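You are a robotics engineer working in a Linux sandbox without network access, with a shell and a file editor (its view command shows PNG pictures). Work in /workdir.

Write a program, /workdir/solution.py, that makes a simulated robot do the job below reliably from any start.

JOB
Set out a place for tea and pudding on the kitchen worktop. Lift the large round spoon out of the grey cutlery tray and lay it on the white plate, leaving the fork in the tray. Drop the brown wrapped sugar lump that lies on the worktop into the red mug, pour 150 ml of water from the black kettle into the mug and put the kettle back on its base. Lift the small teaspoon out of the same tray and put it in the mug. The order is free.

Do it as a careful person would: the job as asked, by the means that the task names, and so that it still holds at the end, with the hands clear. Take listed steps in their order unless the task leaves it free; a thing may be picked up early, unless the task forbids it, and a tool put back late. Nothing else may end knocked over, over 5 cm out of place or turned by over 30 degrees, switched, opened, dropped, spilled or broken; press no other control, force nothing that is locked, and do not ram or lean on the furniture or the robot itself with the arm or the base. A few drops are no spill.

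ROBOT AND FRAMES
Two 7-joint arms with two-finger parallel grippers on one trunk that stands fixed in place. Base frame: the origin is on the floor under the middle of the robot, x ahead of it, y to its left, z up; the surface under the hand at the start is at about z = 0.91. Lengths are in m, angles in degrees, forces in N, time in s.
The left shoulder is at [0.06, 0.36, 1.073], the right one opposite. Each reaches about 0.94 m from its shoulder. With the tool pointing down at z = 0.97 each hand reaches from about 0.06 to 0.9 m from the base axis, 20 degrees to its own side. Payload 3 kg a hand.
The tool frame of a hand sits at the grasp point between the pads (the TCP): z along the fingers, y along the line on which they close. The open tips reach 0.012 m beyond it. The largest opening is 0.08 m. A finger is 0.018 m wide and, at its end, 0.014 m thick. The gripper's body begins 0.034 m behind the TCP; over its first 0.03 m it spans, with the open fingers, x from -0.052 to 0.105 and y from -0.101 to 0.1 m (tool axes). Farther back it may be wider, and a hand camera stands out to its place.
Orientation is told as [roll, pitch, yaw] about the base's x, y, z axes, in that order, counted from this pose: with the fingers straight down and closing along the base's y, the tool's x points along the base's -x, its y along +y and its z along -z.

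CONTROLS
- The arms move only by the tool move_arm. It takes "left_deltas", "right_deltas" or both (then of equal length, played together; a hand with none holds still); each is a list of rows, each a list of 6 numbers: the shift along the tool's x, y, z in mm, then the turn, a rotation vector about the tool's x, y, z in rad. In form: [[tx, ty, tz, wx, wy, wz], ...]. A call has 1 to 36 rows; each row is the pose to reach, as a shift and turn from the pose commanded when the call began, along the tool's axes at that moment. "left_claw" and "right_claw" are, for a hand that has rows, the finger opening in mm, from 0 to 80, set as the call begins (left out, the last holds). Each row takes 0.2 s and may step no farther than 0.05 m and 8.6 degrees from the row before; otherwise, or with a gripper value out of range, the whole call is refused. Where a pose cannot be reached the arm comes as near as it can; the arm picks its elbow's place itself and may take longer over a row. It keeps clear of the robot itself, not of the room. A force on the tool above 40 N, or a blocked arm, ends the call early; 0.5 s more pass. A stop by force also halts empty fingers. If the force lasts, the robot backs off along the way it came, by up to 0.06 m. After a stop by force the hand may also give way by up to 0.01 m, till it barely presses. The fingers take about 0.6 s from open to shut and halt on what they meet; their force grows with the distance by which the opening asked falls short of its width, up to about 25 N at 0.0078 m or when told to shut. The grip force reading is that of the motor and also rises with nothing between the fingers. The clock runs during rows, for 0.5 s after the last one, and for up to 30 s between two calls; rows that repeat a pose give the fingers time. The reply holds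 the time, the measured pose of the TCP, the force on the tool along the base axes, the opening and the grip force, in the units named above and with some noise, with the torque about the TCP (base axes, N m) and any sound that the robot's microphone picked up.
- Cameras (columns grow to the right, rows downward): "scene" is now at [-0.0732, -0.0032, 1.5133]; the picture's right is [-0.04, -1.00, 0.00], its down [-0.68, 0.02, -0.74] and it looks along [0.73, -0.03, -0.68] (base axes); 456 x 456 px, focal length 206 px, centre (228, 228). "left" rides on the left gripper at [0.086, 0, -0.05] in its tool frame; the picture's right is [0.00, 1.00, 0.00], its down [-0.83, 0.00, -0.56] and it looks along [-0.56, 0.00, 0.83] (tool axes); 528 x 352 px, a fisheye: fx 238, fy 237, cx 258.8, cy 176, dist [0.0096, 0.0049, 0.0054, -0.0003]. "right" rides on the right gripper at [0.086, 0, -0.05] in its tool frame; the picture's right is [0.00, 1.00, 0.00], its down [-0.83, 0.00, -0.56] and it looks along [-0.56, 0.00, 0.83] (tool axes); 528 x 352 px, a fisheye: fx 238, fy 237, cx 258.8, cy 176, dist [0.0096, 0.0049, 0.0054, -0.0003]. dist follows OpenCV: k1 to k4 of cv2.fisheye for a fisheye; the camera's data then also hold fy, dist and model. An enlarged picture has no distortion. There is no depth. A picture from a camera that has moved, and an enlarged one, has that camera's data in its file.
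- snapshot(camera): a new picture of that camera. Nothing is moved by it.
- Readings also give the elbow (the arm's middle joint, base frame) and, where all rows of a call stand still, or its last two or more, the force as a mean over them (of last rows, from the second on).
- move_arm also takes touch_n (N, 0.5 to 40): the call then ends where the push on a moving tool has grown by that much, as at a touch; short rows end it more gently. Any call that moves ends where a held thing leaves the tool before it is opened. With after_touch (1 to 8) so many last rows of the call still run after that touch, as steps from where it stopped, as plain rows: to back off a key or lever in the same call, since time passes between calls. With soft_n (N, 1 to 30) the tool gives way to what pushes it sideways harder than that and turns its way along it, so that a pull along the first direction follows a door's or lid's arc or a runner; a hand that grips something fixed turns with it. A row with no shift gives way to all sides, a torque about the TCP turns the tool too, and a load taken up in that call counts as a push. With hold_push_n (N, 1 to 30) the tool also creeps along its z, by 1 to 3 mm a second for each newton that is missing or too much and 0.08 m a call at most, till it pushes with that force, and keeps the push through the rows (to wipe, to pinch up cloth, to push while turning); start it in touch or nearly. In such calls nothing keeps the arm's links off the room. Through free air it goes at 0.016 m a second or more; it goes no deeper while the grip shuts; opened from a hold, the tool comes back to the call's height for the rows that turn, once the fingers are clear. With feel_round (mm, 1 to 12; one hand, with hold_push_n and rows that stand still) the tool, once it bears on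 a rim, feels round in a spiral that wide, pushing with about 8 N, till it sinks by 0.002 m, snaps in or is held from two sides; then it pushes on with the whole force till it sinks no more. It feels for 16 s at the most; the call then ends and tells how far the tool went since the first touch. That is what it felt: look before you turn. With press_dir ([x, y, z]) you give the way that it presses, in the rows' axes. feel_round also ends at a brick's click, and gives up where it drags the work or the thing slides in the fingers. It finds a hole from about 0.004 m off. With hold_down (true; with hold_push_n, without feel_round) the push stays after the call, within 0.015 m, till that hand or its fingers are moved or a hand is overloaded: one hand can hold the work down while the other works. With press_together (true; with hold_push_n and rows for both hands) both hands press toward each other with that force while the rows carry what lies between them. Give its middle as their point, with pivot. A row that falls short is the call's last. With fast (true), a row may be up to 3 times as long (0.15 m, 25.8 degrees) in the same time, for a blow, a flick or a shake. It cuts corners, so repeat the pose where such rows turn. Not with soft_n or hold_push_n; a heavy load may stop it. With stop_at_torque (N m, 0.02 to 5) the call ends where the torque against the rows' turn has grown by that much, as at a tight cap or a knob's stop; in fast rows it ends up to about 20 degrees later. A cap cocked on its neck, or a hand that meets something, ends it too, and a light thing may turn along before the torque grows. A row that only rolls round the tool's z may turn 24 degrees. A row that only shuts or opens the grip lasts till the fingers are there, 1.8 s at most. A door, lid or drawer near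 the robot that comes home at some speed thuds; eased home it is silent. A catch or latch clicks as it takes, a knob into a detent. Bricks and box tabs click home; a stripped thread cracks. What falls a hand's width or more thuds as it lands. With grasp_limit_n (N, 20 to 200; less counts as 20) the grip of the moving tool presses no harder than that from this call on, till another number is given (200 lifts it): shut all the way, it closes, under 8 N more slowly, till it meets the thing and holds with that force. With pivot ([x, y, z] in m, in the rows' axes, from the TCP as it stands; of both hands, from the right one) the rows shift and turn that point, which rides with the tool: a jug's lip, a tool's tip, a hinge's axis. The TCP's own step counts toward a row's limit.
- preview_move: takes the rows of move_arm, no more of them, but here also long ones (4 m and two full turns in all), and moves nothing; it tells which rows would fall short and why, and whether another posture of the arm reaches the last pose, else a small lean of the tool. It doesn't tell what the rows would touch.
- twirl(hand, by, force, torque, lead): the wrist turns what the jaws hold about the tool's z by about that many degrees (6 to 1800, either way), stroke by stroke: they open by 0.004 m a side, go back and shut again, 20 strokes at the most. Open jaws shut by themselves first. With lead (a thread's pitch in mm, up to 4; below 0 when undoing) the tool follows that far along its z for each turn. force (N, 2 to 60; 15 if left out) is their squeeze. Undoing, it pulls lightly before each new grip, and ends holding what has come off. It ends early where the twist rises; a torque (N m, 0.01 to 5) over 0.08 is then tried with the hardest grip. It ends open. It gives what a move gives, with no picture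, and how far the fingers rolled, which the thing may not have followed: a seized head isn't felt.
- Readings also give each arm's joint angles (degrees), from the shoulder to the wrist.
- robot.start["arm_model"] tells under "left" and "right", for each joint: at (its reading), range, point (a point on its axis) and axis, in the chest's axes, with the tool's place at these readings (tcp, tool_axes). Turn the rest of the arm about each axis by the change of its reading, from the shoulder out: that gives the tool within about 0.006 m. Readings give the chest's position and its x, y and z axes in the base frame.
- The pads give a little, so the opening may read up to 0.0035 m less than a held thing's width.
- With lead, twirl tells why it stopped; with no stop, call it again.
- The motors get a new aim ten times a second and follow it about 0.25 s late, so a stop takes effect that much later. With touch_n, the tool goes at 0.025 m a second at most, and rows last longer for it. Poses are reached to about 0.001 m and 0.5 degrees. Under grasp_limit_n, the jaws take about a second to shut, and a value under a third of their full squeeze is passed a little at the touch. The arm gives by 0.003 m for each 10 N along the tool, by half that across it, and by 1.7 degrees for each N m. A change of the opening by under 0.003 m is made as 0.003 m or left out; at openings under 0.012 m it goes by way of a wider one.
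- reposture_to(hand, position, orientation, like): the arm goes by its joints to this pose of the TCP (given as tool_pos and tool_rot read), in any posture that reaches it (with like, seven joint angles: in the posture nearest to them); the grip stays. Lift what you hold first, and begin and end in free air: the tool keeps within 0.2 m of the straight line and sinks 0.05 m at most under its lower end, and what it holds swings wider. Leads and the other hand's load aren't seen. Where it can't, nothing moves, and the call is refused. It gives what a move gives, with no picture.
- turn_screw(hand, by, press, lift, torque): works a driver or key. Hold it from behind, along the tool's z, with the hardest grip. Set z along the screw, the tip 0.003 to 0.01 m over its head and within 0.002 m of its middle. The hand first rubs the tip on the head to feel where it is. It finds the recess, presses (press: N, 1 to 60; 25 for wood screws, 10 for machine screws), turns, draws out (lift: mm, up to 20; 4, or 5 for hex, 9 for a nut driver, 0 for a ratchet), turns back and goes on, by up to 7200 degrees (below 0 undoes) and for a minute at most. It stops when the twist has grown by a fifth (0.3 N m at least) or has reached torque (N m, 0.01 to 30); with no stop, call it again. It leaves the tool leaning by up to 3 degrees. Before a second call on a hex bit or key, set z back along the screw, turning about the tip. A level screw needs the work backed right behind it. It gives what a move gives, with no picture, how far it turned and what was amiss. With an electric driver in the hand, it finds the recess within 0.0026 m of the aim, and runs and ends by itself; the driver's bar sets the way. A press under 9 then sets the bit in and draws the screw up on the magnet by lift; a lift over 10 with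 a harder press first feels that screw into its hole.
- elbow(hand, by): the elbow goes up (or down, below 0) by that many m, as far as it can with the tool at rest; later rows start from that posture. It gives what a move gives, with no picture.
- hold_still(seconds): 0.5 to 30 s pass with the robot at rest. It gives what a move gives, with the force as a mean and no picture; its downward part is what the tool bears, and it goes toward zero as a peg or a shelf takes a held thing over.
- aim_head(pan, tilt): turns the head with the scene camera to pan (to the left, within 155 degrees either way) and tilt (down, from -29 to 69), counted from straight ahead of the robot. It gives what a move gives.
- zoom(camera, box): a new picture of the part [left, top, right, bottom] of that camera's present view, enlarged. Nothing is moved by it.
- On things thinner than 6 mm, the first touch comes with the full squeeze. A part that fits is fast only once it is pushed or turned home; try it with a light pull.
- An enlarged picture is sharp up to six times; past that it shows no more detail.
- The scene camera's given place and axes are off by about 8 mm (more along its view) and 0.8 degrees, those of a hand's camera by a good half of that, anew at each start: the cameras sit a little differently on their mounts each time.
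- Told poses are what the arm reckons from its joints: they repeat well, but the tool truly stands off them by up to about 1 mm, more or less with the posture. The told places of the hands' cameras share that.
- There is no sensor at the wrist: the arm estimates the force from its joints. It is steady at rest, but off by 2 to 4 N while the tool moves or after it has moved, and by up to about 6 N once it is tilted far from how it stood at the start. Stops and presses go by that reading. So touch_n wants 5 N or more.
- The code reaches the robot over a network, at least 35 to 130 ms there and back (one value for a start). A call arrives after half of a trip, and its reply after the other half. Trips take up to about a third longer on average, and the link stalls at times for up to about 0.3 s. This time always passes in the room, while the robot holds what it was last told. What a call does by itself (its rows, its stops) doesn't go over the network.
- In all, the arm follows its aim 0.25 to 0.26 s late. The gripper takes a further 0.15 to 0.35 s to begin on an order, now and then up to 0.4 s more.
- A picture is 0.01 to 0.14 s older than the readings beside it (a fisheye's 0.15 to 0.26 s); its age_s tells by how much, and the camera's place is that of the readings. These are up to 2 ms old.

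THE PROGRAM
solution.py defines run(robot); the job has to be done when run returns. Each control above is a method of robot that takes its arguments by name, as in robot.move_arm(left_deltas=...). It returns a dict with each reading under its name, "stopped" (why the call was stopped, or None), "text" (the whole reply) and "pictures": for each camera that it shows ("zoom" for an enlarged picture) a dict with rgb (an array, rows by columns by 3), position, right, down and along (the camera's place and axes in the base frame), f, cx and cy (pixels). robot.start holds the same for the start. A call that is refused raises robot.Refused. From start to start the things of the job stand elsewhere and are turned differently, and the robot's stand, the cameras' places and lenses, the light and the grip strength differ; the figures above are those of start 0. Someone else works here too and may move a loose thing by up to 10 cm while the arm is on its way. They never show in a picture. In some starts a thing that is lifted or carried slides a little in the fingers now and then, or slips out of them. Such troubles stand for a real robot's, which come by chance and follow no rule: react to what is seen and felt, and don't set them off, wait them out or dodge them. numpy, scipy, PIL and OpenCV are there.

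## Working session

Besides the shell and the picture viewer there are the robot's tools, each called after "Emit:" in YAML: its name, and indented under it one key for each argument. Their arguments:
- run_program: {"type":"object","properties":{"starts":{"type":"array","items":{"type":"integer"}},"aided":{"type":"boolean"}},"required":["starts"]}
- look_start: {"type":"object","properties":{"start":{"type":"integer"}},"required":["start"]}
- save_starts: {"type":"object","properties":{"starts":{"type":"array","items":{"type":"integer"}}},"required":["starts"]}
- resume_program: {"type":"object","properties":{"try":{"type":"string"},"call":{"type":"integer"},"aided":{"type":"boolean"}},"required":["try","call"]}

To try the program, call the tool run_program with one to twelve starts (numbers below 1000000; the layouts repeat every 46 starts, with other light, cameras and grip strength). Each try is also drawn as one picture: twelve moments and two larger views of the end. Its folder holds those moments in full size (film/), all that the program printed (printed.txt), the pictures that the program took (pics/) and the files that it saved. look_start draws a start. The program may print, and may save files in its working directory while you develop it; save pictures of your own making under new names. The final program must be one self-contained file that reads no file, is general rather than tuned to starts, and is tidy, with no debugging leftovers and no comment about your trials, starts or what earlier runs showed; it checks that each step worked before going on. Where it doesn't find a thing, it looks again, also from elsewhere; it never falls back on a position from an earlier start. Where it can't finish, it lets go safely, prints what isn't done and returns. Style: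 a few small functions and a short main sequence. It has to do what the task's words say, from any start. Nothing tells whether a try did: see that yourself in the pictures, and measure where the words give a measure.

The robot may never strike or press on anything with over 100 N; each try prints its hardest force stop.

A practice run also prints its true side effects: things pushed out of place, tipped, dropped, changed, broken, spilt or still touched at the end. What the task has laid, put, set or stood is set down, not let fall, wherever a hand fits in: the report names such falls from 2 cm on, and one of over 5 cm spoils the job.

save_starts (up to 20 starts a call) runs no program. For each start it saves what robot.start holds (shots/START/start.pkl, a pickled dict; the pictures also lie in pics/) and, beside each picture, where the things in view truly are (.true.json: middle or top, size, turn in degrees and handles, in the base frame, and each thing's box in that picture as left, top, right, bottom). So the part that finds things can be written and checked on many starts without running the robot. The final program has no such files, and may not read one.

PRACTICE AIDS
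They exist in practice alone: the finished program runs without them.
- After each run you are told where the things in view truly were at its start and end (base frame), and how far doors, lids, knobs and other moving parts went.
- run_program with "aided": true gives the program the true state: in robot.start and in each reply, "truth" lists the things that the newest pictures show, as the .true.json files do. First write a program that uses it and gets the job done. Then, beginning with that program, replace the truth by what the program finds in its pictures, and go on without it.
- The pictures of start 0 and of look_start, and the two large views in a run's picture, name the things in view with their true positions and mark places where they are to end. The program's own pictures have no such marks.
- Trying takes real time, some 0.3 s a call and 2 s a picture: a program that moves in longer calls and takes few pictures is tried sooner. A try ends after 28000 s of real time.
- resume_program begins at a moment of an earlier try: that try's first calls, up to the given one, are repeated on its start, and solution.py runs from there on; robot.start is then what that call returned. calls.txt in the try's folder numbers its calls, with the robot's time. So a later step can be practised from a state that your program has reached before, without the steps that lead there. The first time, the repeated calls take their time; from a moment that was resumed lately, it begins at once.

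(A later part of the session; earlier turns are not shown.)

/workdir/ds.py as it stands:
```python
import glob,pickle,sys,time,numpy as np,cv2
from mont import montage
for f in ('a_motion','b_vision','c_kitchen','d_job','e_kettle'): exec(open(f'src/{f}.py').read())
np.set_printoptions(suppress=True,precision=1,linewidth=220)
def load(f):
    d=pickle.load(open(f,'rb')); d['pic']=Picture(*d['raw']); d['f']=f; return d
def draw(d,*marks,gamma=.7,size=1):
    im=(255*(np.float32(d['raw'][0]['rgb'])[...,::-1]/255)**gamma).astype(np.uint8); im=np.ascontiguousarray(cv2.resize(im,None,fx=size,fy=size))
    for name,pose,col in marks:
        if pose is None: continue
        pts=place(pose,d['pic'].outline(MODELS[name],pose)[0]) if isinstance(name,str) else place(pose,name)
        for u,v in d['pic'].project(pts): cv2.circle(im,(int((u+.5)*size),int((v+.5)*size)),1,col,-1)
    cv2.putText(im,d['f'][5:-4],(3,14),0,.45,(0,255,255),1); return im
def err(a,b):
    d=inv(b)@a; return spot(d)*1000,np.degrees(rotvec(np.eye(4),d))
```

```bash
cd /workdir; cat src/e_kettle.py src/f_*.py
```

```text
# ---------------------------------------------------------------- the kettle (its x points to the handle)

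VOLUME = 150                                     # ml
LIP = np.array([-0.06, 0, 0.196])                # where the water leaves
BAR = shift(0.1115, 0, 0.159)                    # the point of the handle at which it hangs in the shut fingers
HULL = np.concatenate([ring(radius, z)[0][::5] for radius, z in ((0.076, 0), (0.074, 0.075), (0.071, 0.15), (0.052, 0.208))]
                      + [[(-0.009, 0, 0.242), (0.056, -0.098, 0.022)]])
POUR_BOUNDS = [(0, 240), (-1, 1), (-0.15, 0.05), (-0.1, 0.1), (0, 0.06)]

# What is noted as the kettle is seized: the arm, its picture, the kettle's pose, the tool's pose in the kettle's frame,
# and the upward force on the empty hand.
Seized = namedtuple('Seized', 'arm picture stood grasp unloaded')


def on_handle(lean, aside, dip, flip):
    """The tool's pose on the upper bend of the handle, and its cost."""
    bend = shift(0.079, 0, 0.16) @ tool(180, lean) @ shift(z=-0.033) @ turn('x', aside) @ turn('y', dip)
    return bend @ turn('z', 180 * (flip > 0)) @ shift(z=-0.003), (aside / 150) ** 2 + (dip / 100) ** 2


def on_knob(heading, lean, flip):
    return shift(-0.01, 0, 0.231) @ tool(heading, lean, 180 * (flip > 0)) @ shift(z=-0.003), ((lean - 55) / 70) ** 2


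def hanging(aside):
    """The tool's pose with the fingers shut round the handle's bar."""
    return BAR @ tool(180 - aside, 90, 180) @ shift(z=0.0183)


def rocked(grasp):
    """The same once the kettle is tipped, and has sunk against the fingers."""
    return BAR @ turn('y', -13) @ inv(BAR) @ grasp


def reaching(aside):
    """The same before the fingers shut."""
    return shift(0.001, 0, -0.009) @ hanging(aside) @ shift(z=0.003)


def pouring(mug, heading, tilt, side=0):
    """The kettle's pose with its lip over the mug, or to one side of that."""
    back, up = np.interp(tilt, [45, 62], [0.05, 0.018]), np.interp(tilt, [45, 60, 70, 85], [0.12, 0.066, 0.039, 0.024])
    aside = 0.065 * np.sign(side) + 0.045 * side
    return shift(*spot(mug)) @ turn('z', heading) @ shift(back, aside, RIM + up) @ turn('y', -tilt) @ shift(*-LIP)


def swing(stand, over, bow):
    """The kettle's poses from above its stand to a tilted pose; it tilts late."""
    start, end = (spot(pose @ shift(*LIP)) for pose in (shift(z=0.05) @ stand, over))
    change = wrap(heading_of(over) - heading_of(stand))
    return [frame(np.eye(3), start + (end - start) * share + np.stack(bow, -1) * np.sin(np.pi * share))
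            @ turn('z', heading_of(stand) + change * share) @ turn('y', -45 * share ** 2) @ shift(*-LIP) for share in np.linspace(0, 1, 10)]


def pour_path(poses, stand, grasp, heading, side, *bow):
    """The tool's way from above the kettle's stand to a full pour. The camera has to face the side on which the mug shows."""
    way = [pose @ grasp for pose in swing(stand, pouring(poses['mug'], heading, 45), bow)]
    way += [pouring(poses['mug'], heading, tilt, side * out) @ rocked(grasp)
            for tilt, out in ((55, 0.01), (66, 1), (77, 0), (79, 1), (89, 0), (100, 0), (92, 1))]
    averted = np.maximum(np.sign(side) * grasp[..., 1, 2] - 0.15, 0)
    return Path(way, 2 * averted + (1 - np.abs(side)) / 5, {0: place(inv(grasp), HULL), 10: place(inv(rocked(grasp)), HULL)})


def lift_path(poses, stand, aside, *values):
    onward, start = pour_path(poses, stand, hanging(aside), *values), stand @ reaching(aside)
    return Path([start @ shift(z=-0.07), start] + onward.poses, onward.cost + (aside / 90) ** 2,
                {0: fingers(40), **{stop + 2: load for stop, load in onward.loads.items()}})


def azimuth(poses):
    """Where the handle points, counted from the back wall round by the front."""
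    return (heading_of(poses['kettle']) - heading_of(poses['room'])) % 360


def on_base(poses, azimuth):
    return shift(*spot(poses['kettle'])) @ turn('z', heading_of(poses['room']) + azimuth)


def find_kettle(kitchen):
    """Measures the standing kettle from two sides: where it was last seen, else all along the wall."""
    poses = kitchen.poses
    known = [spot(poses['kettle'])] if 'kettle' in poses else []
    for x, y, _ in [*known, *place(poses['room'], [(-0.18, y, 0) for y in (0.2, 0.4, 0.6)])]:
        pictures = [kitchen.view((x, y, SEAT + 0.13), sorted((0, 2 * wish)), (65, 85), (0.25, 0.32), wish) for wish in (-35, 35)]
        pose, score = locate_kettle(pictures, [(x, y, SEAT)])
        if score > MODELS['kettle'].least and apart(pose, shift(x, y)) < 0.115:
            poses['kettle'] = pose
            poses.setdefault('base', pose)
            return
    raise Failed('the kettle is nowhere to be seen')


def plan_stroke(kitchen, by, hold, bounds):
    """Gives the arm, its posture and the tool's poses that turn the kettle on its base by up to that much, and how far they do."""
    poses = kitchen.poses

    def path(part, *values):
        grasp, cost = hold(*values)
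        turning = [on_base(poses, azimuth(poses) + part * share) @ grasp for share in np.linspace(0, 1, 9)]
        return Path([turning[0] @ shift(z=-0.06), *turning, turning[-1] @ shift(z=-0.05)], cost + np.abs(by - part) / 300, {0: fingers(48)})

    values, q, arm = kitchen.choose('turn the kettle', path, [sorted((np.clip(by, -15, 15), by)), *bounds, (-1, 1)], ['kettle handle'])
    return arm, q, path(*values).poses[1:-1], values[0]


def stroke(kitchen, by):
    """Turns the kettle by its handle. Where that is out of reach, the lid's knob has to do; it slips unless it goes slowly."""
    try:
        pace, (arm, q, way, part) = 4, plan_stroke(kitchen, np.clip(by, -110, 110), on_handle, [(15, 75), (-65, 65), (-25, 25)])
    except Failed:
        pace, (arm, q, way, part) = 0.4, plan_stroke(kitchen, np.clip(by, -40, 40), on_knob, [(-180, 180), (30, 80)])
    arm.travel(q)
    arm.grip(48)
    arm.go(way[0], step=0.008, touch_n=12)
    if not 0.015 < arm.grip(0) < 0.035:
        raise Failed('the fingers missed the kettle')
    arm.go(*way[1:], step=0.008, swing=pace)
    kitchen.poses['kettle'] = on_base(kitchen.poses, azimuth(kitchen.poses) + part)
    release(arm, 48, 0.05)


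def turn_kettle(kitchen):
    """Turns the handle to where an arm can lift the kettle and pour."""
    poses = kitchen.poses
    find_kettle(kitchen)
    (wanted, *_), *_ = kitchen.choose('pour', lambda turned, *values: lift_path(poses, on_base(poses, turned), *values),
                                      [(90, 300), (-30, 30)] + POUR_BOUNDS, ['kettle'], 3)
    for _ in range(8):
        if abs(wanted - azimuth(poses)) < 7:
            return
        stroke(kitchen, wanted - azimuth(poses))
        find_kettle(kitchen)
    raise Failed('the kettle does not turn')


def in_hand(arm, picture, grasp):
    """The tool's pose in the frame of the tipped kettle, which rocks in the fingers."""
    pose = arm.pose @ shift(z=-0.0183) @ frame(grasp[:3, :3].T, (0, 0, 0)) @ inv(BAR)
    for reach, depth in (((0.002, 0.002, 0.004, 13, 1, 3), 0.005), ((0.002, 0.002, 0.002, 2, 0.5, 1), 0.002)):
        pose, score = fit([picture], 'kettle', pose, reach, depth, about=BAR, first=2000)
    if score < MODELS['kettle'].least / 2:
        raise Failed('the kettle does not hang in the fingers')
    return inv(pose) @ arm.pose


def near_base(kitchen, seized):
    """The pose of the kettle that hangs over its base, from how it looked there when it was seized."""
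    arm, before, stood, grasp, _ = seized
    picture, pose, points = kitchen.photo(arm.hand), arm.pose @ inv(grasp), before.skin(MODELS['kettle'], stood)
    points = points[points[:, 2] > 0.08]
    for blur, reach in ((2, (0.002, 0.002, 0.014, 14, 8, 4)), (0.5, (0.001, 0.001, 0.004, 2, 2, 1))):
        look, image = before.sample(before.detail(blur), place(stood[None], points)), picture.detail(blur)

        def likeness(poses):
            return -np.nanmean(np.sqrt(0.01 + (picture.sample(image, place(poses, points)) - look) ** 2 @ np.float32([1, 1, 1])), 1)

        pose, _ = adjust(likeness, pose, reach, BAR)
    return pose


def seize_kettle(kitchen):
    """Shuts the fingers round the handle of the standing kettle."""
    poses = kitchen.poses
    (aside, *_), q, arm = kitchen.choose('lift the kettle', lambda *values: lift_path(poses, poses['kettle'], *values),
                                         [(-30, 30)] + POUR_BOUNDS, ['kettle'])
    arm.travel(q)
    arm.grip(40)
    arm.go(poses['kettle'] @ reaching(aside), step=0.008, touch_n=12)
    unloaded = arm.read('contact_force')[2]
    if arm.grip(0) > 0.006:
        raise Failed('the fingers do not shut round the handle')
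    arm.go(poses['kettle'] @ shift(z=-0.005) @ hanging(aside), step=0.002)
    picture = kitchen.photo(arm.hand)
    stood, _ = fit([picture], 'kettle', poses['kettle'], (0.002, 0.002, 0, 8), 0.005, about=BAR)
    stood, _ = fit([picture], 'kettle', stood, (0.002, 0.002, 0.003, 2), about=BAR)
    return Seized(arm, picture, stood, inv(stood) @ arm.pose, unloaded)


def water(picture, mug):
    """How much (ml) the mug holds, from the height at which its inner wall turns bluish."""
    heights, eye = np.arange(0.006, 0.08, 0.0005), spot(picture.camera)
    wall = place(mug, ring(0.0346, 0)[0][:, None] + heights[:, None] * (0, 0, 1))
    mouth = wall + (eye - wall) * (TOP + RIM - wall[..., 2:]) / (eye[2] - wall[..., 2:])
    r, g, b = np.moveaxis(picture.sample(picture.rgb + 1, wall), -1, 0)
    shown = np.linalg.norm((mouth - spot(mug))[..., :2], axis=-1) < 0.033
    blue = np.where(shown & (g > 0.5 * np.nanpercentile(g[shown], 90)), np.log(b / r), np.nan)
    steps = np.clip(blue[:, :-6] - blue[:, 6:], -0.15, 0.15)
    counts = np.isfinite(steps).sum(0)
    steps = ndimage.gaussian_filter1d(np.nansum(steps, 0) / (counts + 4), 1)
    log('water', heights[steps.argmax() + 3] * 1000, steps.max(), counts[[10, 40, 80]])
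    if counts[heights[3:-3] > 0.03].min() < 4:
        raise Failed('the inside of the mug is hidden')
    return (heights[steps.argmax() + 3] - 0.007) * 3760 if steps.max() > 0.03 else 0


def gauge(kitchen, arm, grasp):
    """Reads the mug's level with the hand that holds the kettle beside it. Gives the grasp as it is now."""
    mug, picture = kitchen.poses['mug'], kitchen.photo(arm.hand)
    if not kitchen.stays(picture, 'mug'):
        raise Failed('the mug has been moved')
    close = kitchen.photo(arm.hand, place(mug, ring(0.05, RIM)[0]))
    mug, _ = fit([close], 'mug', mug, (0.008, 0.008))
    kitchen.volume = water(close, fit([close], 'mug', mug, (0.001, 0.001), depth=0.001)[0])
    return in_hand(arm, picture, grasp)


def pour(kitchen, arm, grasp, heading, side):
    """Pours in short dips and reads the level after each. The dips deepen till water comes, and grow shallow toward the end."""
    tipped = rocked(grasp)

    def aim(tilt, side=0):
        stray = place(tipped @ inv(grasp), [LIP])[0] - LIP
        return pouring(kitchen.poses['mug'], heading, tilt, side) @ shift(*-stray) @ tipped

    dry, dip, volumes = 71, 3.5, []              # a tilt at which no water comes, and how far a dip goes beyond it
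    while dry < 100 and len(volumes) < 30:
        arm.go(aim(dry - 5, side), step=0.012, swing=2.5)
        grasp = gauge(kitchen, arm, tipped)
        volumes.append(kitchen.volume)
        log('tilt', dry + dip, 'dip', dip, 'volume', kitchen.volume)
        if kitchen.volume > VOLUME - 4:
            return
        if kitchen.volume < volumes[0] + 5:
            dry += dip
        else:
            dose, wanted = volumes[-1] - volumes[-2], min(35, 0.65 * (VOLUME - kitchen.volume))
            dry, dip = dry + dose / 38, np.clip(dip + (wanted - dose) / 11, -2, 6.5)
        arm.go(aim(dry - 5), step=0.012, swing=2.5)
        arm.go(*[aim(dry + dip)] * 3, aim(dry - 5), step=0.012, swing=2.5, rest=5)
    raise Failed('the kettle is empty')


def set_kettle_down(kitchen, seized, seat):
    """Lowers the kettle onto its base until it stands there as it did before, and lets go."""
    arm = seized.arm
    for rise in (0, 0.02, 0.02):
        arm.move(shift(z=rise) @ arm.pose, step=0.004)
        for _ in range(2):
            arm.move(shift(z=0.015) @ seat @ inv(near_base(kitchen, seized)) @ arm.pose, step=0.005, swing=2)
        arm.move(shift(z=-0.02) @ arm.pose, step=0.002)
        kitchen.poses['kettle'] = near_base(kitchen, seized)
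        log('stands', spot(inv(seat) @ kitchen.poses['kettle']) * 1000, np.degrees(rotvec(seat, kitchen.poses['kettle'])))
        if np.linalg.norm(spot(kitchen.poses['kettle']) - spot(seat)) < 0.009:
            break
    arm.move(shift(z=-0.004) @ arm.pose)
    release(arm, 40, 0.07)


def serve(kitchen, arm, grasp, seat):
    """Carries the lifted kettle to the mug, pours, and comes back through the same postures."""
    def path(*values):
        return pour_path(kitchen.poses, seat, grasp, *values)

    values, *_ = kitchen.choose('carry the kettle on', path, POUR_BOUNDS, ['kettle'], busy=arm)
    way = path(*values).poses[:10]
    arm.go(*way, step=0.02, swing=3)
    posture = arm.q
    try:
        pour(kitchen, arm, grasp, *values[:2])
    finally:
        arm.go(way[-1], step=0.02, swing=3)
        arm.travel(posture)
        arm.go(*way[::-1], step=0.02, swing=3)


def pour_water(kitchen):
    poses = kitchen.poses
    fetch_mug(kitchen)
    turn_kettle(kitchen)
    kitchen.survey()
    if apart(poses['mug'], poses['goal']) > 0.05:
        raise Failed('the mug has been moved')
    seized = seize_kettle(kitchen)
    arm, seat = seized.arm, seized.stood
    if apart(seat, poses['base']) > 0.015:
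        seat = frame(seat[:3, :3], spot(poses['base']))
    try:
        arm.go(shift(z=0.055) @ arm.pose, step=0.004)
        hangs = near_base(kitchen, seized)
        log('weight', seized.unloaded, arm.read('contact_force')[2])
        if seized.unloaded - arm.read('contact_force')[2] < 3:
            raise Failed('the kettle does not hang in the fingers')
        seat = seat @ turn('z', heading_of(inv(seat) @ hangs))
        serve(kitchen, arm, inv(hangs) @ arm.pose, seat)
    finally:
        set_kettle_down(kitchen, seized, seat)


def water_poured(kitchen):
    """Tells whether the level last read was right, and the kettle stands on its base."""
    if kitchen.volume > VOLUME - 10:
        find_kettle(kitchen)
        return apart(kitchen.poses['kettle'], kitchen.poses['base']) < 0.02


# ---------------------------------------------------------------- the job

def let_go(kitchen):
    """Puts what a hand holds back the way it came, and gets the hands clear."""
    for arm in kitchen.arms:
        if not arm.parked:
            if arm.trail and arm.read('width') > 0.001:
                arm.move(*arm.trail[::-1], step=0.01, touch_n=10)
            arm.grip(np.clip(1000 * arm.read('width') + 20, 30, 80))
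            arm.move(arm.pose @ shift(z=-0.05), step=0.01, touch_n=10)


def safely(kitchen, *actions):
    """Gives what the last of the actions gives. Where one fails, it says why and lets go."""
    try:
        return [action(kitchen) for action in actions][-1]
    except Failed as trouble:
        print(trouble)
        let_go(kitchen)


def attempt(kitchen, step, check):
    """Takes a step from a fresh survey until it is seen to have worked. Tells whether it has."""
    for _ in range(5):
        safely(kitchen, Kitchen.survey, step)
        if safely(kitchen, check):
            return True


STEPS = [(pour_water, water_poured), (drop_sugar, sugar_in_mug), (stand_teaspoon, teaspoon_in_mug),
         (return_mug, mug_at_goal), (lay_spoon, spoon_on_plate)]


def run(robot):
    kitchen = Kitchen(robot)
    ready = any(safely(kitchen, Kitchen.get_ready) for _ in range(3))
    for step, check in STEPS:
        if not (ready and attempt(kitchen, step, check)):
            print('not done:', step.__name__.replace('_', ' '))
    safely(kitchen, Kitchen.park)
```

```bash
cd /workdir; cat src/devtools.py; cat sum.sh; cat chk.py
```

```text
# ================================================================ DEV ONLY
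import sys, time, pickle; sys.path.insert(0,'/workdir')
import dev, geo
np.set_printoptions(suppress=True,precision=1,linewidth=220)
DEV={'T':{},'k':None,'n':0,'t0':time.time()}
def log(*a):
    k=DEV['k']; print('[%d %.0f %.0f]'%(DEV['n'],k.readings['t'] if k else 0,time.time()-DEV['t0']),*[round(float(x),3) if isinstance(x,(float,np.floating)) else x for x in a],file=LOG,flush=True)
LOG=open('log.txt','w'); CHEAT=False
_print=print
def print(*a,**o):
    if 'file' not in o: log('PRINT',*a)
    _print(*a,**o)
class Spy:
    def __init__(s,r): s.r=r; s.start=r.start; s.Refused=r.Refused; s.up(r.start)
    def up(s,r):
        if r.get('truth'):
            DEV['last']=r['truth']
            for t in r['truth']:
                old=DEV['T'].get(t['name'])
                if 'centre' in t: DEV['T'][t['name']]=t
                if old and 'centre' in t and 'centre' in old and t['name'] in ('mug','side plate','spoon tray','kettle base','fork','spoon','teaspoon','wrapped sugar lump') and np.linalg.norm(np.subtract(old['centre'],t['centre']))>.004:
                    w=[(r.get(h+'_width',1),np.linalg.norm(np.subtract(r.get(h+'_tool_pos',[9]*3),t['centre']))) for h in ('left','right')]
                    if not any(a<.025 and b<.1 for a,b in w): log('MOVED',t['name'],old['centre'],t['centre'],old.get('yaw'),t.get('yaw'),'tool at',min(b for a,b in w))
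            kk=dev.kettle_true(r['truth'])
            if kk is not None: DEV['kettle']=frame(kk[1],kk[0])
    def __getattr__(s,n):
        def f(**a):
            DEV['n']+=1
            if time.time()-DEV['t0']>3600: raise SystemExit('too slow')
            try: r=getattr(s.r,n)(**a)
            except s.r.Refused as e: log('REFUSED',n,e,a if n!='move_arm' else ''); raise
            s.up(r)
            if r.get('stopped') and 'touch_n' not in a: log('STOP',n,r['stopped'][:150])
            if n in ('reposture_to','move_arm') and hasattr(DEV['k'],'arms') and 'room' in DEV['k'].poses:
                h=a.get('hand') or ('left' if 'left_deltas' in a else 'right'); A=DEV['k'].arms[h=='right']; q=np.array(r[h+'_joint angles'])
                if n=='reposture_to': want=np.array(a['like'])
                else:
                    want=A.q
                    for d in a[h+'_deltas']: want=A.solve(A.pose@frame(Rotation.from_rotvec(d[3:]).as_matrix(),np.array(d[:3])/1000),want,3)[0]
                gap=A.clearance(q,A.load,['kettle','mug'])[0]
                if np.linalg.norm(A.balls(q)-A.balls(want),axis=1).max()>.03 or gap<0.003 or (r.get('stopped') and 'touch_n' not in a): log('DEVIATES',n,h,'from',A.q,'want',want,'got',q,'gap',gap)
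            for l in r.get('text','').split('\n'):
                if 'sound' in l.lower() or 'short' in l: log('TEXT',l[:200])
            return r
        return f
def true_pose(name):
    T=DEV['T']; name=name.split()[0]
    if name=='kettle' and T.get(name,{}).get('tilt',0)>1: return DEV.get('kettle')
    t=T.get({'sugar':'wrapped sugar lump','plate':'side plate','tray':'spoon tray'}.get(name,name))
    if t is None: return None
    p=shift(*t['centre'][:2],t['foot_top_z'][0])@turn('z',t['yaw'])
    return p@shift(-.0195) if name=='mug' else p@shift(-.029) if name=='kettle' else p@turn('z',-90) if name=='tray' else p
def off(name,pose):
    g=true_pose(name)
    if g is None: return ''
    d=inv(g)@pose; return 'err %s rot %s'%(spot(d)*1000,np.degrees(rotvec(np.eye(4),d)))
def wrap_(owner,name,after):
    old=owner[name] if isinstance(owner,dict) else getattr(owner,name)
    def f(*a,**o):
        t=time.time(); r=old(*a,**o); after(r,time.time()-t,*a,**o); return r
    f.__name__=name
    if isinstance(owner,dict): owner[name]=f
    else: setattr(owner,name,f)
G=globals()
_init=Kitchen.__init__
RESUME=None
def init(k,robot):
    DEV['k']=k; k.readings={'t':0}
    if not RESUME: return _init(k,Spy(robot))
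    import glob
    k.robot,k.readings,k.poses,k.volume,k.corrections=Spy(robot),dict(robot.start),{},0,{}
    for f in sorted(glob.glob('/workdir/runs/%s/d*.pkl'%RESUME[0])):
        d=pickle.load(open(f,'rb')); k.corrections[d['camera']]=d['raw'][1]
        if int(f.split('/d')[-1].split('_')[0])<=RESUME[1]: P=d['poses']
    k.poses.update(P)
    l,r=k.arms=[Arm(k.robot,h,k.poses,k.readings) for h in ('left','right')]; l.other,r.other=r,l
Kitchen.__init__=init
_gr=Kitchen.get_ready
def get_ready(k):
    if RESUME: return True
    r=_gr(k); log('ready'); return r
Kitchen.get_ready=get_ready
_scan=scan
def scan(*a): r=_scan(*a); DEV['scan']=DEV.get('scan',[])+[round(float(r[1]),2)]; return r
_fit=fit
def fit(*a,**o): r=_fit(*a,**o); DEV['fit']=round(float(r[1]),2); return r
_P=Picture.__init__
def P_init(s,data,correction=np.eye(4)): _P(s,data,correction); s.raw=({a:b for a,b in data.items()},correction)
Picture.__init__=P_init
def dump(pic,what,**more):
    k=DEV['k']; T={n:true_pose(n) for n in ('mug','sugar','plate','tray','spoon','teaspoon','fork','kettle')}
    pickle.dump(dict(raw=pic.raw,what=what,true=T,seen=[t['name'] for t in DEV.get('last',[])],poses=dict(k.poses),tools={a.hand:a.pose for a in k.arms},**more),open('d%03d_%s.pkl'%(DEV['n'],what),'wb'))
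wrap_(Kitchen,'photo',lambda r,t,k,c,*a:dump(r,sys._getframe(2).f_code.co_name,camera=c))
_sees=Kitchen.sees
def sees(k,p,n,*a,**o):
    r=_sees(k,p,n,*a,**o); log('sees',n,r,DEV.pop('scan',None),off(n,k.poses[n]) if r else '')
    if CHEAT and true_pose(n) is not None: k.poses[n]=true_pose(n); return True
    return r
Kitchen.sees=sees
wrap_(Kitchen,'survey',lambda r,t,k:log('survey',DEV.pop('scan',None),*[n+' '+(off(n,k.poses[n])[4:].split(' rot')[0] if n in k.poses else 'NONE') for n in ('plate','tray','sugar','mug','kettle')]))
def cheat(r,t,k):
    for n in ('plate','tray','sugar','mug','kettle'):
        if CHEAT and true_pose(n) is not None: k.poses[n]=true_pose(n)
wrap_(Kitchen,'survey',cheat)
wrap_(Arm,'plan',lambda r,t,*a,**o:DEV.setdefault('merits',[]).append(round(float(r[0]),2)))
def _ch(r,t,k,task,*a,**o):
    m=DEV.pop('merits')
    if max(m)<1.2 or 'view' not in task: log('choose',task,r[2].hand,m,r[0].round(2).tolist(),'%.0fs'%t)
wrap_(Kitchen,'choose',_ch)
wrap_(Arm,'grip',lambda r,t,a,o:o or log('grip',a.hand,r))
wrap_(Arm,'touch',lambda r,t,a,p:log('touch',r,'short by',(spot(a.pose)-spot(p))*1000,'z',spot(a.pose)[2]))
wrap_(G,'find_kettle',lambda r,t,k:log('kettle',DEV['fit'],off('kettle',k.poses['kettle']),'z',spot(k.poses['kettle'])[2],'base',DEV['T'].get('kettle base',{}).get('centre'),'true',spot(DEV.get('kettle',np.eye(4)))*1000))
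def _ih(r,t,arm,p,g,*a):
    k=DEV.get('kettle'); s=''
    if k is not None: s='true tilt %s'%np.degrees([np.arctan2(k[2,0],k[2,2]),np.arcsin(k[2,1])])
    if k is not None and true_pose('mug') is not None: s+=' lip %s'%((place(k,[LIP])[0]-spot(true_pose('mug')))*1000)
    b=DEV['T'].get('kettle base',{}).get('centre')
    if k is not None and b and np.linalg.norm(spot(k)-b)<.1: s+=' on base %s'%((spot(k)-b)*1000)
    log('in hand',DEV['fit'],'tcp',spot(r)*1000,'dir',np.degrees([np.arctan2(r[1,2],-r[0,2]),np.arcsin(r[2,2]),np.arcsin(r[2,1])]),off('kettle',arm.pose@inv(r)),s)
wrap_(G,'in_hand',_ih)
_stays=Kitchen.stays
def stays(k,p,n):
    DEV.pop('scan',None); r=_stays(k,p,n); sc=DEV.pop('scan',[DEV['fit'],-1]); log('stays',n,r,max(sc[:len(sc)//2]),max(sc[len(sc)//2:])); return r
Kitchen.stays=stays
wrap_(G,'attempt',lambda r,t,k,s,c:log('=== DONE' if r else '=== FAILED',s.__name__,'real %.0fs'%t))
def _nb(r,t,k,z):
    T=DEV.get('kettle'); s=''
    if T is not None:
        s='true tilt %s'%np.degrees([np.arctan2(T[2,0],T[2,2]),np.arcsin(T[2,1])]); b=DEV['T'].get('kettle base',{}).get('centre')
        if b: s+=' on base %s'%((spot(T)-b)*1000)
    log('near base',off('kettle',r),s,'force',z.arm.read('contact_force'))
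wrap_(G,'near_base',_nb)
wrap_(G,'seize_kettle',lambda r,t,k:log('seized',DEV['fit'],off('kettle',r.stood)))
#!/bin/bash
for d in "$@"; do echo "## $d"; grep -E "brown|on plate|PRINT|DEV|STOP|TEXT|stands|weight|FAILED|REFUSED|sees [a-z]* False|stays [a-z]* False|MOVED [^w]" $d/log.txt | cut -c1-${W:-200}; grep -E "dip .* volume" $d/log.txt | awk '{printf "%.1f/%.1f:%.0f ",$5,$7,$9} END {print ""}'; done
from ds import *
import json,os
import ds; ds.log=lambda *a:None
def raw(f):
    d=json.load(open(f[:-4]+'.json')); d['rgb']=cv2.imread(f)[...,::-1]; return d
NOM=frame(Rotation.from_matrix(np.transpose([(0,1,0),(-.8274,0,-.5616),(-.5616,0,.8274)])).as_matrix(),(.086,0,-.05))
def under(p,z,px=None):
    c=p.camera; ray=c[:3,:3]@(np.r_[(px-p.centre)/p.focus,1] if px is not None else (inv(NOM)@CAMERA)[:3,2]); return spot(c)+ray*(z-spot(c)[2])/ray[2]
def top(p,mug,half,n=300):
    x,y=np.mgrid[-half:half:n*1j,-half:half:n*1j]
    return np.ascontiguousarray(np.uint8(255*(np.nan_to_num(p.sample(p.rgb,place(shift(*spot(mug)),np.stack([-x,-y,0*x+RIM],-1))))[...,::-1]/255)**.65))
rows=[]
for run in [r for a in sys.argv[1:] for r in sorted(glob.glob(f'runs/{a}*'))]:
    fs=sorted(glob.glob(run+'/pics/*.png')); C={}
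    for h in ('left','right'):
        d=raw(run+f'/pics/000_{h}.png'); C[h]=correction(d,'pads',Picture(d).camera@inv(NOM),(0.012,0.012,0.014,1.5))
    zs=[i for i,f in enumerate(fs) if 'zoom' in f and 'scene' not in fs[i-1]]; V=[]; ims=[]
    for i in zs[-4:]:
        p=Picture(raw(fs[i]),C[fs[i-1].split('_')[-1][:-4]]); pt=under(p,TOP+RIM,np.array(p.rgb.shape[1::-1])/2)
        mug=scan(p,'mug',shift(*pt[:2],TOP),(.05,.05),.001)[0]; mug=fit([p],'mug',mug,(.003,.003))[0]; mug=fit([p],'mug',mug,(.001,.001),depth=.001)[0]
        try: V.append(round(water(p,mug)))
        except Failed: V.append(-1)
    if zs:
        im=np.ascontiguousarray(np.uint8(255*(np.float32(raw(fs[i])['rgb'])[...,::-1]/255)**.65))
        for u,v in p.project(place(mug,ring(.0346,.007+150/3760)[0][::3])): cv2.circle(im,(int(u),int(v)),1,(0,255,0),-1)
        ims.append(cv2.resize(im,(300,300),interpolation=cv2.INTER_AREA))
    else: ims.append(np.zeros((300,300,3),np.uint8))
    tops=[]
    for f in fs[zs[-1] if zs else 0:]:
        h=f.split('_')[-1][:-4]
        if h not in C: continue
        p=Picture(raw(f),C[h]); pt=under(p,TOP+.07)
        if not .19<np.linalg.norm(pt-spot(p.camera))<.275 or np.nanmax(np.r_[0,p.sample(p.features['red'],place(shift(*pt),np.array([ring(r,.02)[0] for r in (.03,.038,.046)]))).ravel()])<1: continue
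        mug,sc=locate(p,'mug',pt,.02)
        if sc>.5: tops.append(top(p,mug,.085))
    ims+=[tops[0],tops[-1]] if tops else [0*ims[0]]*2
    im=np.hstack(ims); cv2.putText(im,f'{run[5:]} {V}',(3,14),0,.5,(0,255,255),1); rows.append(cv2.resize(im,None,fx=.85,fy=.85,interpolation=cv2.INTER_AREA)); print(run,V,len(zs),'dips',flush=True)
while len(rows)%2: rows.append(0*rows[0])
cv2.imwrite('mine/chk.png',np.vstack([np.hstack(rows[i:i+2]) for i in range(0,len(rows),2)]))
```

```bash
cd /workdir; ls runs | tail -12; W=170 ./sum.sh runs/053_start45 runs/053_start137 runs/053_start37 runs/053_start38; grep -n "touch " runs/053_start45/log.txt; ls runs/053_start45
```

```text
052_start137
052_start183
052_start229
052_start91
053_start137
053_start259
053_start263
053_start35
053_start37
053_start38
053_start39
053_start45
## runs/053_start45
[33 71 126] DEVIATES move_arm left from [ 22.6  75.5   8.4  26.3  21.9  34.9 -40.5] want [  3.2  34.6  27.4  97.9  49.9   8.2 -75.8] got [-12.1  40.7  43.1 101.2  14.7   
[105 263 382] weight 0.5 -10.9
[197 424 1033] stands [-1.5  0.   1.1] [ 0.8 -0.2  0.4]
[241 515 1140] brown 0.368
[272 590 1237] MOVED teaspoon [0.799, 0.06, 0.985] [0.81, 0.059, 0.973] -173.0 180.0 tool at 0.05
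[309 670 1321] MOVED teaspoon [0.916, -0.024, 0.971] [0.915, -0.028, 0.971] 179.0 174.0 tool at 0.045
[310 672 1323] DEVIATES move_arm right from [ 16.7  73.6  32.5  24.8 -62.8  64.1  60.9] want [ 56.5  99.   37.5   6.  -62.5  94.   24.1] got [  8.8  51.1  35.3  56.4 -62.
[349 742 1382] on plate 0.828 0.015
74.5/3.5:0 78.0/3.5:0 81.5/3.5:0 85.0/3.5:0 88.5/3.5:17 90.6/5.1:51 91.6/5.2:85 92.6/5.4:120 92.0/3.9:139 91.5/2.8:149 
## runs/053_start137
[101 299 418] DEVIATES move_arm left from [ 15.8  72.2 -49.5  27.   -2.   43.2 -46.6] want [ 20.8  48.5 -31.9  71.9  -4.7   4.1 -73.2] got [  6.4  80.  -44.3   6.4  -1.5 
[101 299 418] TEXT left hand out of reach, approached as far as the arm can: row 3 (row 3: joint 4 at its end (1 is at the shoulder); short by 0.006 m and 3.0 degrees)
[103 303 420] DEVIATES move_arm left from [  6.4  80.  -44.3   6.5  -1.5  47.4 -51.6] want [-39.1  99.  -45.    6.   -2.4 114.  -53.3] got [  6.3  80.1 -44.2   6.2  -1.5 
[103 303 420] TEXT left hand out of reach, approached as far as the arm can: row 1 (row 1: joint 4 at its end (1 is at the shoulder); short by 0.01 m and 0.0 degrees)
[104 304 421] DEVIATES reposture_to left from [  6.3  80.1 -44.2   6.2  -1.5  47.1 -52.8] want [ 27.1  69.3 -51.   19.3 -13.   44.4 -53.5] got [ 30.1  61.6 -40.6  32.3 -2
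[149 410 524] weight 2.4 -8.7
[249 586 1192] stands [-5.3  2.8 -0.3] [ 1.5 -1.2 -0.4]
[290 668 1277] brown 0.328
[314 721 1338] STOP move_arm stopped in row 4 (left hand): the held thing left the tool; the commanded pose is now the measured one
[314 721 1338] DEVIATES move_arm left from [   6.7   -8.7  -24.   151.9   -6.8   35.6 -145.6] want [ 18.5  13.  -10.6 112.3   5.1  48.8 -75.3] got [   6.   -14.9  -22.7  
[314 723 1338] PRINT stopped in row 4 (left hand): the held thing left the tool; the commanded pose is now the measured one
[329 746 1374] PRINT no arm can handle the teaspoon
[360 827 1450] STOP move_arm stopped in row 4 (left hand): the held thing left the tool; the commanded pose is now the measured one
[360 827 1450] DEVIATES move_arm left from [  28.4  -10.6  -46.6  151.2  -12.8   36.7 -140.9] want [ 36.8  -0.  -23.7 121.    1.7  51.7 -64.5] got [  25.9  -17.7  -43.   
[360 829 1450] PRINT stopped in row 4 (left hand): the held thing left the tool; the commanded pose is now the measured one
[390 894 1511] STOP move_arm stopped in row 4 (left hand): the held thing left the tool; the commanded pose is now the measured one
[390 894 1511] DEVIATES move_arm left from [  48.   -19.1  -68.3  150.9  -28.2   39.9 -129. ] want [ 43.2  59.5 -53.1  40.7  39.   78.4  17.7] got [  42.5  -25.8  -59.9  
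[390 895 1511] PRINT stopped in row 4 (left hand): the held thing left the tool; the commanded pose is now the measured one
[424 977 1594] MOVED teaspoon [0.808, 0.065, 0.983] [0.815, 0.068, 0.972] -150.0 -165.0 tool at 0.048
[501 1125 1731] on plate 0.83 0.008
74.5/3.5:0 78.0/3.5:0 81.5/3.5:0 85.0/3.5:0 88.5/3.5:6 91.3/6.2:51 91.6/5.2:81 92.8/5.7:117 92.5/4.4:135 92.1/3.6:145 91.8/3.0:152 
## runs/053_start37
[124 239 312] weight -0.9 -14.1
[208 381 936] stands [-0.5 -0.4  0.8] [ 0.3 -0.2 -0.3]
[242 456 1032] stays sugar False 0.55 0.71
[242 456 1032] PRINT the sugar has been moved
[248 465 1040] brown 0.026
[265 512 1101] REFUSED reposture_to it found no way there; nothing moved {'hand': 'right', 'position': [0.3011109728574338, -0.29574688459047205, 1.571115838476973], 'ori
[277 525 1114] stays sugar False 0.13 0.58
[277 525 1114] PRINT the sugar has been moved
[283 535 1122] brown 0.029
[325 609 1198] brown 0.17
[357 670 1268] MOVED teaspoon [0.572, -0.071, 0.985] [0.571, -0.084, 0.972] 95.0 89.0 tool at 0.058
[428 783 1379] on plate 0.84 0.01
74.5/3.5:0 78.0/3.5:0 81.5/3.5:0 85.0/3.5:2 88.5/3.5:30 89.9/4.1:66 90.7/4.1:98 91.8/4.2:133 90.4/2.0:149 
## runs/053_start38
[74 146 201] PRINT stopped in row 8 (right hand): the force on the tool changed by as much as was asked; the commanded pose now lies on the row's line, as far along as th
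[86 162 221] MOVED mug [0.487, -0.204, 0.956] [0.454, -0.274, 0.956] 61.0 61.0 tool at 0.108
[87 164 223] MOVED mug [0.454, -0.274, 0.956] [0.449, -0.284, 0.956] 61.0 61.0 tool at 0.457
[100 193 267] PRINT the mug has been moved
[169 326 409] weight 1.7 -9.5
[261 489 1075] stands [-2.  -2.4  0.7] [ 0.4 -0.8 -0. ]
[306 569 1159] brown 0.245
[338 633 1237] MOVED teaspoon [0.472, -0.223, 0.985] [0.468, -0.224, 0.971] 20.0 19.0 tool at 0.059
[403 742 1350] on plate 0.755 0.01
74.5/3.5:0 78.0/3.5:0 81.5/3.5:0 85.0/3.5:0 88.5/3.5:21 90.3/4.8:58 91.1/4.6:94 92.0/4.5:126 91.3/3.0:139 91.1/2.5:150 
7:[31 70 119] touch False short by [-0.1  1.2  0.4] z 0.994
11:[36 78 130] touch False short by [ 0.  -0.   1.5] z 0.994
80:[231 498 1120] touch True short by [0.6 0.2 1.4] z 0.927
96:[264 570 1211] touch True short by [-0.6 -0.4  7.8] z 0.927
100:[271 590 1236] touch False short by [ 0.4 -0.6 -0.3] z 1.022
112:[303 662 1305] touch False short by [0.  0.4 0. ] z 0.994
115:[308 670 1318] touch False short by [0.6 0.2 2.6] z 0.995
127:[336 719 1362] touch True short by [-0.4 -0.   7.9] z 0.928
131:[344 736 1376] touch True short by [ 0.1 -0.3 10.7] z 0.945
calls.txt
d002_get_ready.pkl
d004_get_ready.pkl
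d006_get_ready.pkl
d015_survey.pkl
d020_view.pkl
d027_take.pkl
d030_take.pkl
d035_bring.pkl
d041_view.pkl
d045_view.pkl
d049_view.pkl
d065_view.pkl
d070_view.pkl
d083_view.pkl
d087_view.pkl
d093_survey.pkl
d102_seize_kettle.pkl
d105_near_base.pkl
d109_gauge.pkl
d112_gauge.pkl
d117_gauge.pkl
d120_gauge.pkl
d125_gauge.pkl
d128_gauge.pkl
d133_gauge.pkl
d136_gauge.pkl
d141_gauge.pkl
d144_gauge.pkl
d149_gauge.pkl
d152_gauge.pkl
d157_gauge.pkl
d160_gauge.pkl
d165_gauge.pkl
d168_gauge.pkl
d173_gauge.pkl
d176_gauge.pkl
d181_gauge.pkl
d184_gauge.pkl
d190_near_base.pkl
d193_near_base.pkl
d197_near_base.pkl
d204_view.pkl
d209_view.pkl
d215_survey.pkl
d220_view.pkl
d226_take.pkl
d229_take.pkl
d235_bring.pkl
d241_view.pkl
d248_survey.pkl
d252_view.pkl
d259_take.pkl
d262_take.pkl
d269_bring.pkl
d281_view.pkl
d286_survey.pkl
d290_view.pkl
d299_take.pkl
d302_take.pkl
d307_bring.pkl
d315_view.pkl
d321_survey.pkl
d326_view.pkl
d331_take.pkl
d334_take.pkl
d341_bring.pkl
d349_view.pkl
film
film.png
log.txt
pics
printed.txt
solution.py
```

```bash
cd /workdir; awk -F'[][ ]' '$2>=291 && $2<=430' runs/053_start137/log.txt | cut -c1-260; sed -n 312,316p runs/053_start137/calls.txt | cut -c1-400
```

```text
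[296 675 1284] survey [0.89, 0.72, 0.1, 0.83] plate [-4.5  1.8  0. ] tray [ -4.3 -10.7   0. ] sugar NONE mug [1.6 0.1 0. ] kettle [1.  0.8 0. ]
[300 681 1290] sees teaspoon True [0.9, 0.86, 0.8, 0.75] err [-0.4  0.3 -1.1] rot [0.  0.  0.9]
[300 681 1290] sees tray True [0.69] err [ 0.9 -0.6  0. ] rot [0.  0.  0.3]
[300 681 1309] choose handle the teaspoon left [-0.04, -0.12, 1.13, -0.13, 1.15, -0.12] [-0.03, -0.0, 0.57, -151.99, 70.37, 0.08, -0.12, 0.01] 19s
[307 710 1327] stays teaspoon True 0.93 0.93
[310 713 1331] stays teaspoon True 0.82 0.82
[312 720 1335] touch True short by [-0.1 -0.3 11.3] z 0.93
[313 721 1336] grip left 0.0089
[313 721 1336] choose carry the teaspoon on left [1.44] [-152.02, 71.97, 0.11, -0.09, 0.0] 0s
[314 721 1338] STOP move_arm stopped in row 4 (left hand): the held thing left the tool; the commanded pose is now the measured one
[314 721 1338] DEVIATES move_arm left from [   6.7   -8.7  -24.   151.9   -6.8   35.6 -145.6] want [ 18.5  13.  -10.6 112.3   5.1  48.8 -75.3] got [   6.   -14.9  -22.7  149.7   -9.    43.8 -143.3] gap 0.068
[314 723 1338] PRINT stopped in row 4 (left hand): the held thing left the tool; the commanded pose is now the measured one
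[319 731 1345] sees mug True [0.76] err [1.9 0.5 0. ] rot [0.  0.  0.7]
[319 731 1345] rim 0.744 2.0 176
[325 740 1352] survey [0.89, 0.72, 0.12, 0.83] plate [-4.5  1.8  0. ] tray [1.6 0.1 0. ] sugar NONE mug [1.9 0.5 0. ] kettle [1.  0.8 0. ]
[329 746 1356] sees teaspoon True [0.92, 0.87, 0.79, 0.75] err [-1.1 -0.3 -0.7] rot [0.  0.  0.7]
[329 746 1357] sees tray True [0.69] err [ 0.4 -0.3  0. ] rot [0.  0.  0.2]
[329 746 1374] PRINT no arm can handle the teaspoon
[335 774 1395] sees mug True [0.77] err [1.5 0.3 0. ] rot [0.  0.  0.7]
[335 774 1395] rim 0.607 2.0 176
[341 781 1401] survey [0.89, 0.72, 0.11, 0.83] plate [-4.5  1.8  0. ] tray [ 0.4 -0.3  0. ] sugar NONE mug [1.5 0.3 0. ] kettle [1.  0.8 0. ]
[346 787 1406] sees teaspoon True [0.91, 0.85, 0.79, 0.75] err [-1.1  0.4 -0.6] rot [0.  0.  0.8]
[346 787 1406] sees tray True [0.67] err [0.5 0.6 0. ] rot [  -0.    -0.  -179.6]
[346 787 1424] choose handle the teaspoon left [1.15, -0.12, -0.04, -0.13, 1.14, -0.12] [-0.03, 0.0, 0.0, -152.88, 71.68, 0.03, -0.11, 0.03] 18s
[353 816 1440] stays teaspoon True 0.93 0.93
[356 820 1443] stays teaspoon True 0.85 0.85
[358 826 1447] touch True short by [-0.1 -0.2  9.6] z 0.928
[359 827 1448] grip left 0.0089
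[359 827 1448] choose carry the teaspoon on left [1.39] [-152.97, 74.21, 0.03, -0.12, 0.06] 0s
[360 827 1450] STOP move_arm stopped in row 4 (left hand): the held thing left the tool; the commanded pose is now the measured one
[360 827 1450] DEVIATES move_arm left from [  28.4  -10.6  -46.6  151.2  -12.8   36.7 -140.9] want [ 36.8  -0.  -23.7 121.    1.7  51.7 -64.5] got [  25.9  -17.7  -43.   148.6  -16.7   46.  -136.8] gap 0.067
[360 829 1450] PRINT stopped in row 4 (left hand): the held thing left the tool; the commanded pose is now the measured one
[365 838 1456] sees mug True [0.77] err [1.8 0.3 0. ] rot [0.  0.  0.6]
[365 838 1456] rim 0.821 2.0 176
[371 846 1462] survey [0.89, 0.72, 0.09, 0.83] plate [-4.5  1.8  0. ] tray [-0.2  1.3  0. ] sugar NONE mug [1.8 0.3 0. ] kettle [1.  0.8 0. ]
[375 852 1467] sees teaspoon True [0.91, 0.84, 0.79, 0.77] err [-0.9  0.  -1.3] rot [0.  0.  0.9]
[375 852 1467] sees tray True [0.7] err [-0.2  1.   0. ] rot [  -0.    -0.  -179.2]
[375 852 1485] choose handle the teaspoon left [-0.04, -0.12, -0.04, -0.13, 1.01, -0.12] [-0.03, 0.01, 0.07, 134.45, 70.15, 0.05, -0.08, 0.01] 19s
[383 882 1501] stays teaspoon True 0.94 0.94
[386 885 1505] stays teaspoon True 0.88 0.88
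[388 892 1509] touch True short by [ 0.1 -0.3  8.8] z 0.927
[389 894 1510] grip left 0.0089
[389 894 1510] choose carry the teaspoon on left [1.41] [-174.37, 74.95, 0.04, -0.03, 0.01] 1s
[390 894 1511] STOP move_arm stopped in row 4 (left hand): the held thing left the tool; the commanded pose is now the measured one
[390 894 1511] DEVIATES move_arm left from [  48.   -19.1  -68.3  150.9  -28.2   39.9 -129. ] want [ 43.2  59.5 -53.1  40.7  39.   78.4  17.7] got [  42.5  -25.8  -59.9  148.2  -29.8   49.1 -125.4] gap 0.067
[390 895 1511] PRINT stopped in row 4 (left hand): the held thing left the tool; the commanded pose is now the measured one
[395 904 1518] sees mug True [0.76] err [1.7 0.3 0. ] rot [0.  0.  0.7]
[395 904 1518] rim 0.67 2.0 180
[401 912 1524] survey [0.89, 0.72, 0.1, 0.83] plate [-4.5  1.8  0. ] tray [-0.2  1.   0. ] sugar NONE mug [1.7 0.3 0. ] kettle [1.  0.8 0. ]
[405 918 1529] sees teaspoon True [0.92, 0.84, 0.79, 0.78] err [-1.2  0.3 -0.8] rot [0.  0.  0.9]
[405 918 1529] sees tray True [0.66] err [-0.2  0.2  0. ] rot [  -0.    -0.  -179.6]
[405 918 1548] choose handle the teaspoon left [-0.04, -0.12, 1.16, -0.12, 1.19, -0.13] [-0.03, -0.0, 0.0, -152.41, 75.52, 0.06, -0.07, 0.02] 19s
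[411 946 1564] stays teaspoon True 0.92 0.92
[414 949 1567] stays teaspoon True 0.82 0.82
[416 956 1571] touch True short by [-0.2 -0.   8.3] z 0.927
[417 958 1573] grip left 0.0089
[417 958 1573] choose carry the teaspoon on left [1.44] [-150.45, 72.64, 0.08, -0.09, 0.04] 0s
[421 968 1583] stays mug True 0.48 0.48
[423 977 1591] touch False short by [ 0.3  0.  -0.2] z 1.018
[424 977 1594] MOVED teaspoon [0.808, 0.065, 0.983] [0.815, 0.068, 0.972] -150.0 -165.0 tool at 0.048
312 719.7 s move_arm
313 721.3 s move_arm
314 722.8 s move_arm
315 724.5 s move_arm
316 727.1 s move_arm
```

```bash
cd /workdir; awk -F'[][ ]' '$2>=226 && $2<=330' runs/053_start37/log.txt | cut -c1-260; cat i5.py; cat runs/053_start45/printed.txt; grep -i -n "stop\|force" runs/053_start45/calls.txt | head
```

```text
[227 416 977] survey [0.79, 0.64, 0.64, 0.84] plate [ 6.3  2.3 -0. ] tray [14.8 12.4 -0. ] sugar [  0.6 -10.1  -0. ] mug [-0.9 -0.3  0. ] kettle [1.  0.9 0. ]
[233 425 986] sees sugar True [0.79] err [-1.5  1.1  0. ] rot [  -0.    -0.  -176.9]
[233 425 1007] choose handle the sugar right [1.19, 1.15, 1.17, 1.17, 1.17, 1.19] [-89.42, 24.71, -0.0, -40.6, -1.97, 0.01, -0.0, 0.04] 21s
[239 453 1029] stays sugar True 0.65 0.73
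[242 456 1032] stays sugar False 0.55 0.71
[242 456 1032] PRINT the sugar has been moved
[248 465 1040] sees mug True [0.74] err [ 0.8 -1.5  0. ] rot [ 0.   0.  -0.9]
[248 465 1040] brown 0.026
[256 477 1052] survey [0.79, 0.64, 0.68, 0.84] plate [ 6.3  2.3 -0. ] tray [14.8 12.4 -0. ] sugar [-1.5  1.1  0. ] mug [ 0.8 -1.5  0. ] kettle [1.  0.9 0. ]
[260 483 1058] sees sugar True [0.79] err [-0.5  3.1  0. ] rot [ 0.   0.  -0.6]
[260 483 1082] choose handle the sugar right [1.12, 1.06, 1.15, 1.13, 1.15, 1.15] [86.9, 23.5, -0.0, 5.13, 8.96, 0.01, -0.01, 0.02] 23s
[265 512 1101] REFUSED reposture_to it found no way there; nothing moved {'hand': 'right', 'position': [0.3011109728574338, -0.29574688459047205, 1.571115838476973], 'orientation': [-70.58311656463522, 18.06889812157677, 30.089760149079435], 'like': [20.554737
[274 522 1110] stays sugar True 0.7 0.73
[275 522 1112] MOVED wrapped sugar lump [0.49, -0.071, 0.916] [0.476, -0.129, 0.916] -98.0 -99.0 tool at 0.074
[276 524 1113] MOVED wrapped sugar lump [0.476, -0.129, 0.916] [0.47, -0.154, 0.916] -99.0 -99.0 tool at 0.096
[277 525 1114] stays sugar False 0.13 0.58
[277 525 1114] PRINT the sugar has been moved
[283 535 1122] sees mug True [0.72] err [ 0.6 -0.1  0. ] rot [0.  0.  0.7]
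[283 535 1122] brown 0.029
[291 546 1134] survey [0.79, 0.65, 0.7, 0.84] plate [ 6.3  2.3 -0. ] tray [14.8 12.4 -0. ] sugar [ 3.7  0.6 -0. ] mug [ 0.6 -0.1  0. ] kettle [1.  0.9 0. ]
[296 556 1143] sees sugar True [0.79] err [-1.8  1.5  0. ] rot [0.  0.  1.2]
[296 556 1146] choose handle the sugar left [1.37, 1.37] [93.87, 12.53, -0.0, -7.18, 0.13, -0.0, 0.0, 0.03] 3s
[305 575 1162] stays sugar True 0.71 0.71
[308 578 1165] stays sugar True 0.75 0.76
[309 583 1170] touch False short by [ 0.6  0.  -0.2] z 0.924
[310 585 1171] grip left 0.0333
[310 585 1172] choose carry the sugar on left [1.51] [29.31, 0.02, 0.01, 0.01, 0.02] 0s
[311 585 1176] MOVED wrapped sugar lump [0.473, -0.153, 0.916] [0.569, -0.072, 1.073] -95.0 -63.0 tool at 0.008
[313 590 1179] stays mug True 0.68 0.68
[314 590 1181] MOVED wrapped sugar lump [0.569, -0.072, 1.073] [0.57, -0.072, 1.012] -62.0 -62.0 tool at 0.008
[315 592 1183] MOVED wrapped sugar lump [0.57, -0.072, 1.012] [0.586, -0.07, 0.952] -62.0 -51.0 tool at 0.069
[325 609 1198] sees mug True [0.77] err [-1.   0.1  0. ] rot [ 0.   0.  -0.3]
[325 609 1198] brown 0.17
[325 609 1198] === DONE drop_sugar real 238s
from ds import *
run=sys.argv[1]; ims=[]
for n in sys.argv[2].split(','):
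    d=load(glob.glob(f'runs/{run}/d{int(n):03d}_*.pkl')[0]); im=draw(d,gamma=float(sys.argv[3]) if len(sys.argv)>3 else .6); s=min(528/im.shape[1],352/im.shape[0]); im=cv2.resize(im,None,fx=s,fy=s,interpolation=cv2.INTER_AREA)
    ims.append(np.pad(im,((0,352-im.shape[0]),(0,528-im.shape[1]),(0,0))))
c=3
while len(ims)%c: ims.append(0*ims[0])
cv2.imwrite('mine/i1.png',np.vstack([np.hstack(ims[i:i+c]) for i in range(0,len(ims),c)]))
```

```bash
cd /workdir; export OMP_NUM_THREADS=1 OPENBLAS_NUM_THREADS=1; ls runs/053_start137/*.pkl | tail -32 | xargs -n1 basename | tr '\n' ' '; python3 i5.py 053_start137 300,307,310,329,356,414; cat runs/053_start137/printed.txt
```

```text
d319_view.pkl d325_survey.pkl d329_view.pkl d335_view.pkl d341_survey.pkl d346_view.pkl d353_take.pkl d356_take.pkl d365_view.pkl d371_survey.pkl d375_view.pkl d383_take.pkl d386_take.pkl d395_view.pkl d401_survey.pkl d405_view.pkl d411_take.pkl d414_take.pkl d421_bring.pkl d433_view.pkl d439_survey.pkl d444_view.pkl d450_take.pkl d453_take.pkl d458_bring.pkl d466_view.pkl d473_survey.pkl d478_view.pkl d483_take.pkl d486_take.pkl d493_bring.pkl d501_view.pkl stopped in row 4 (left hand): the held thing left the tool; the commanded pose is now the measured one
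no arm can handle the teaspoon
stopped in row 4 (left hand): the held thing left the tool; the commanded pose is now the measured one
stopped in row 4 (left hand): the held thing left the tool; the commanded pose is now the measured one
```

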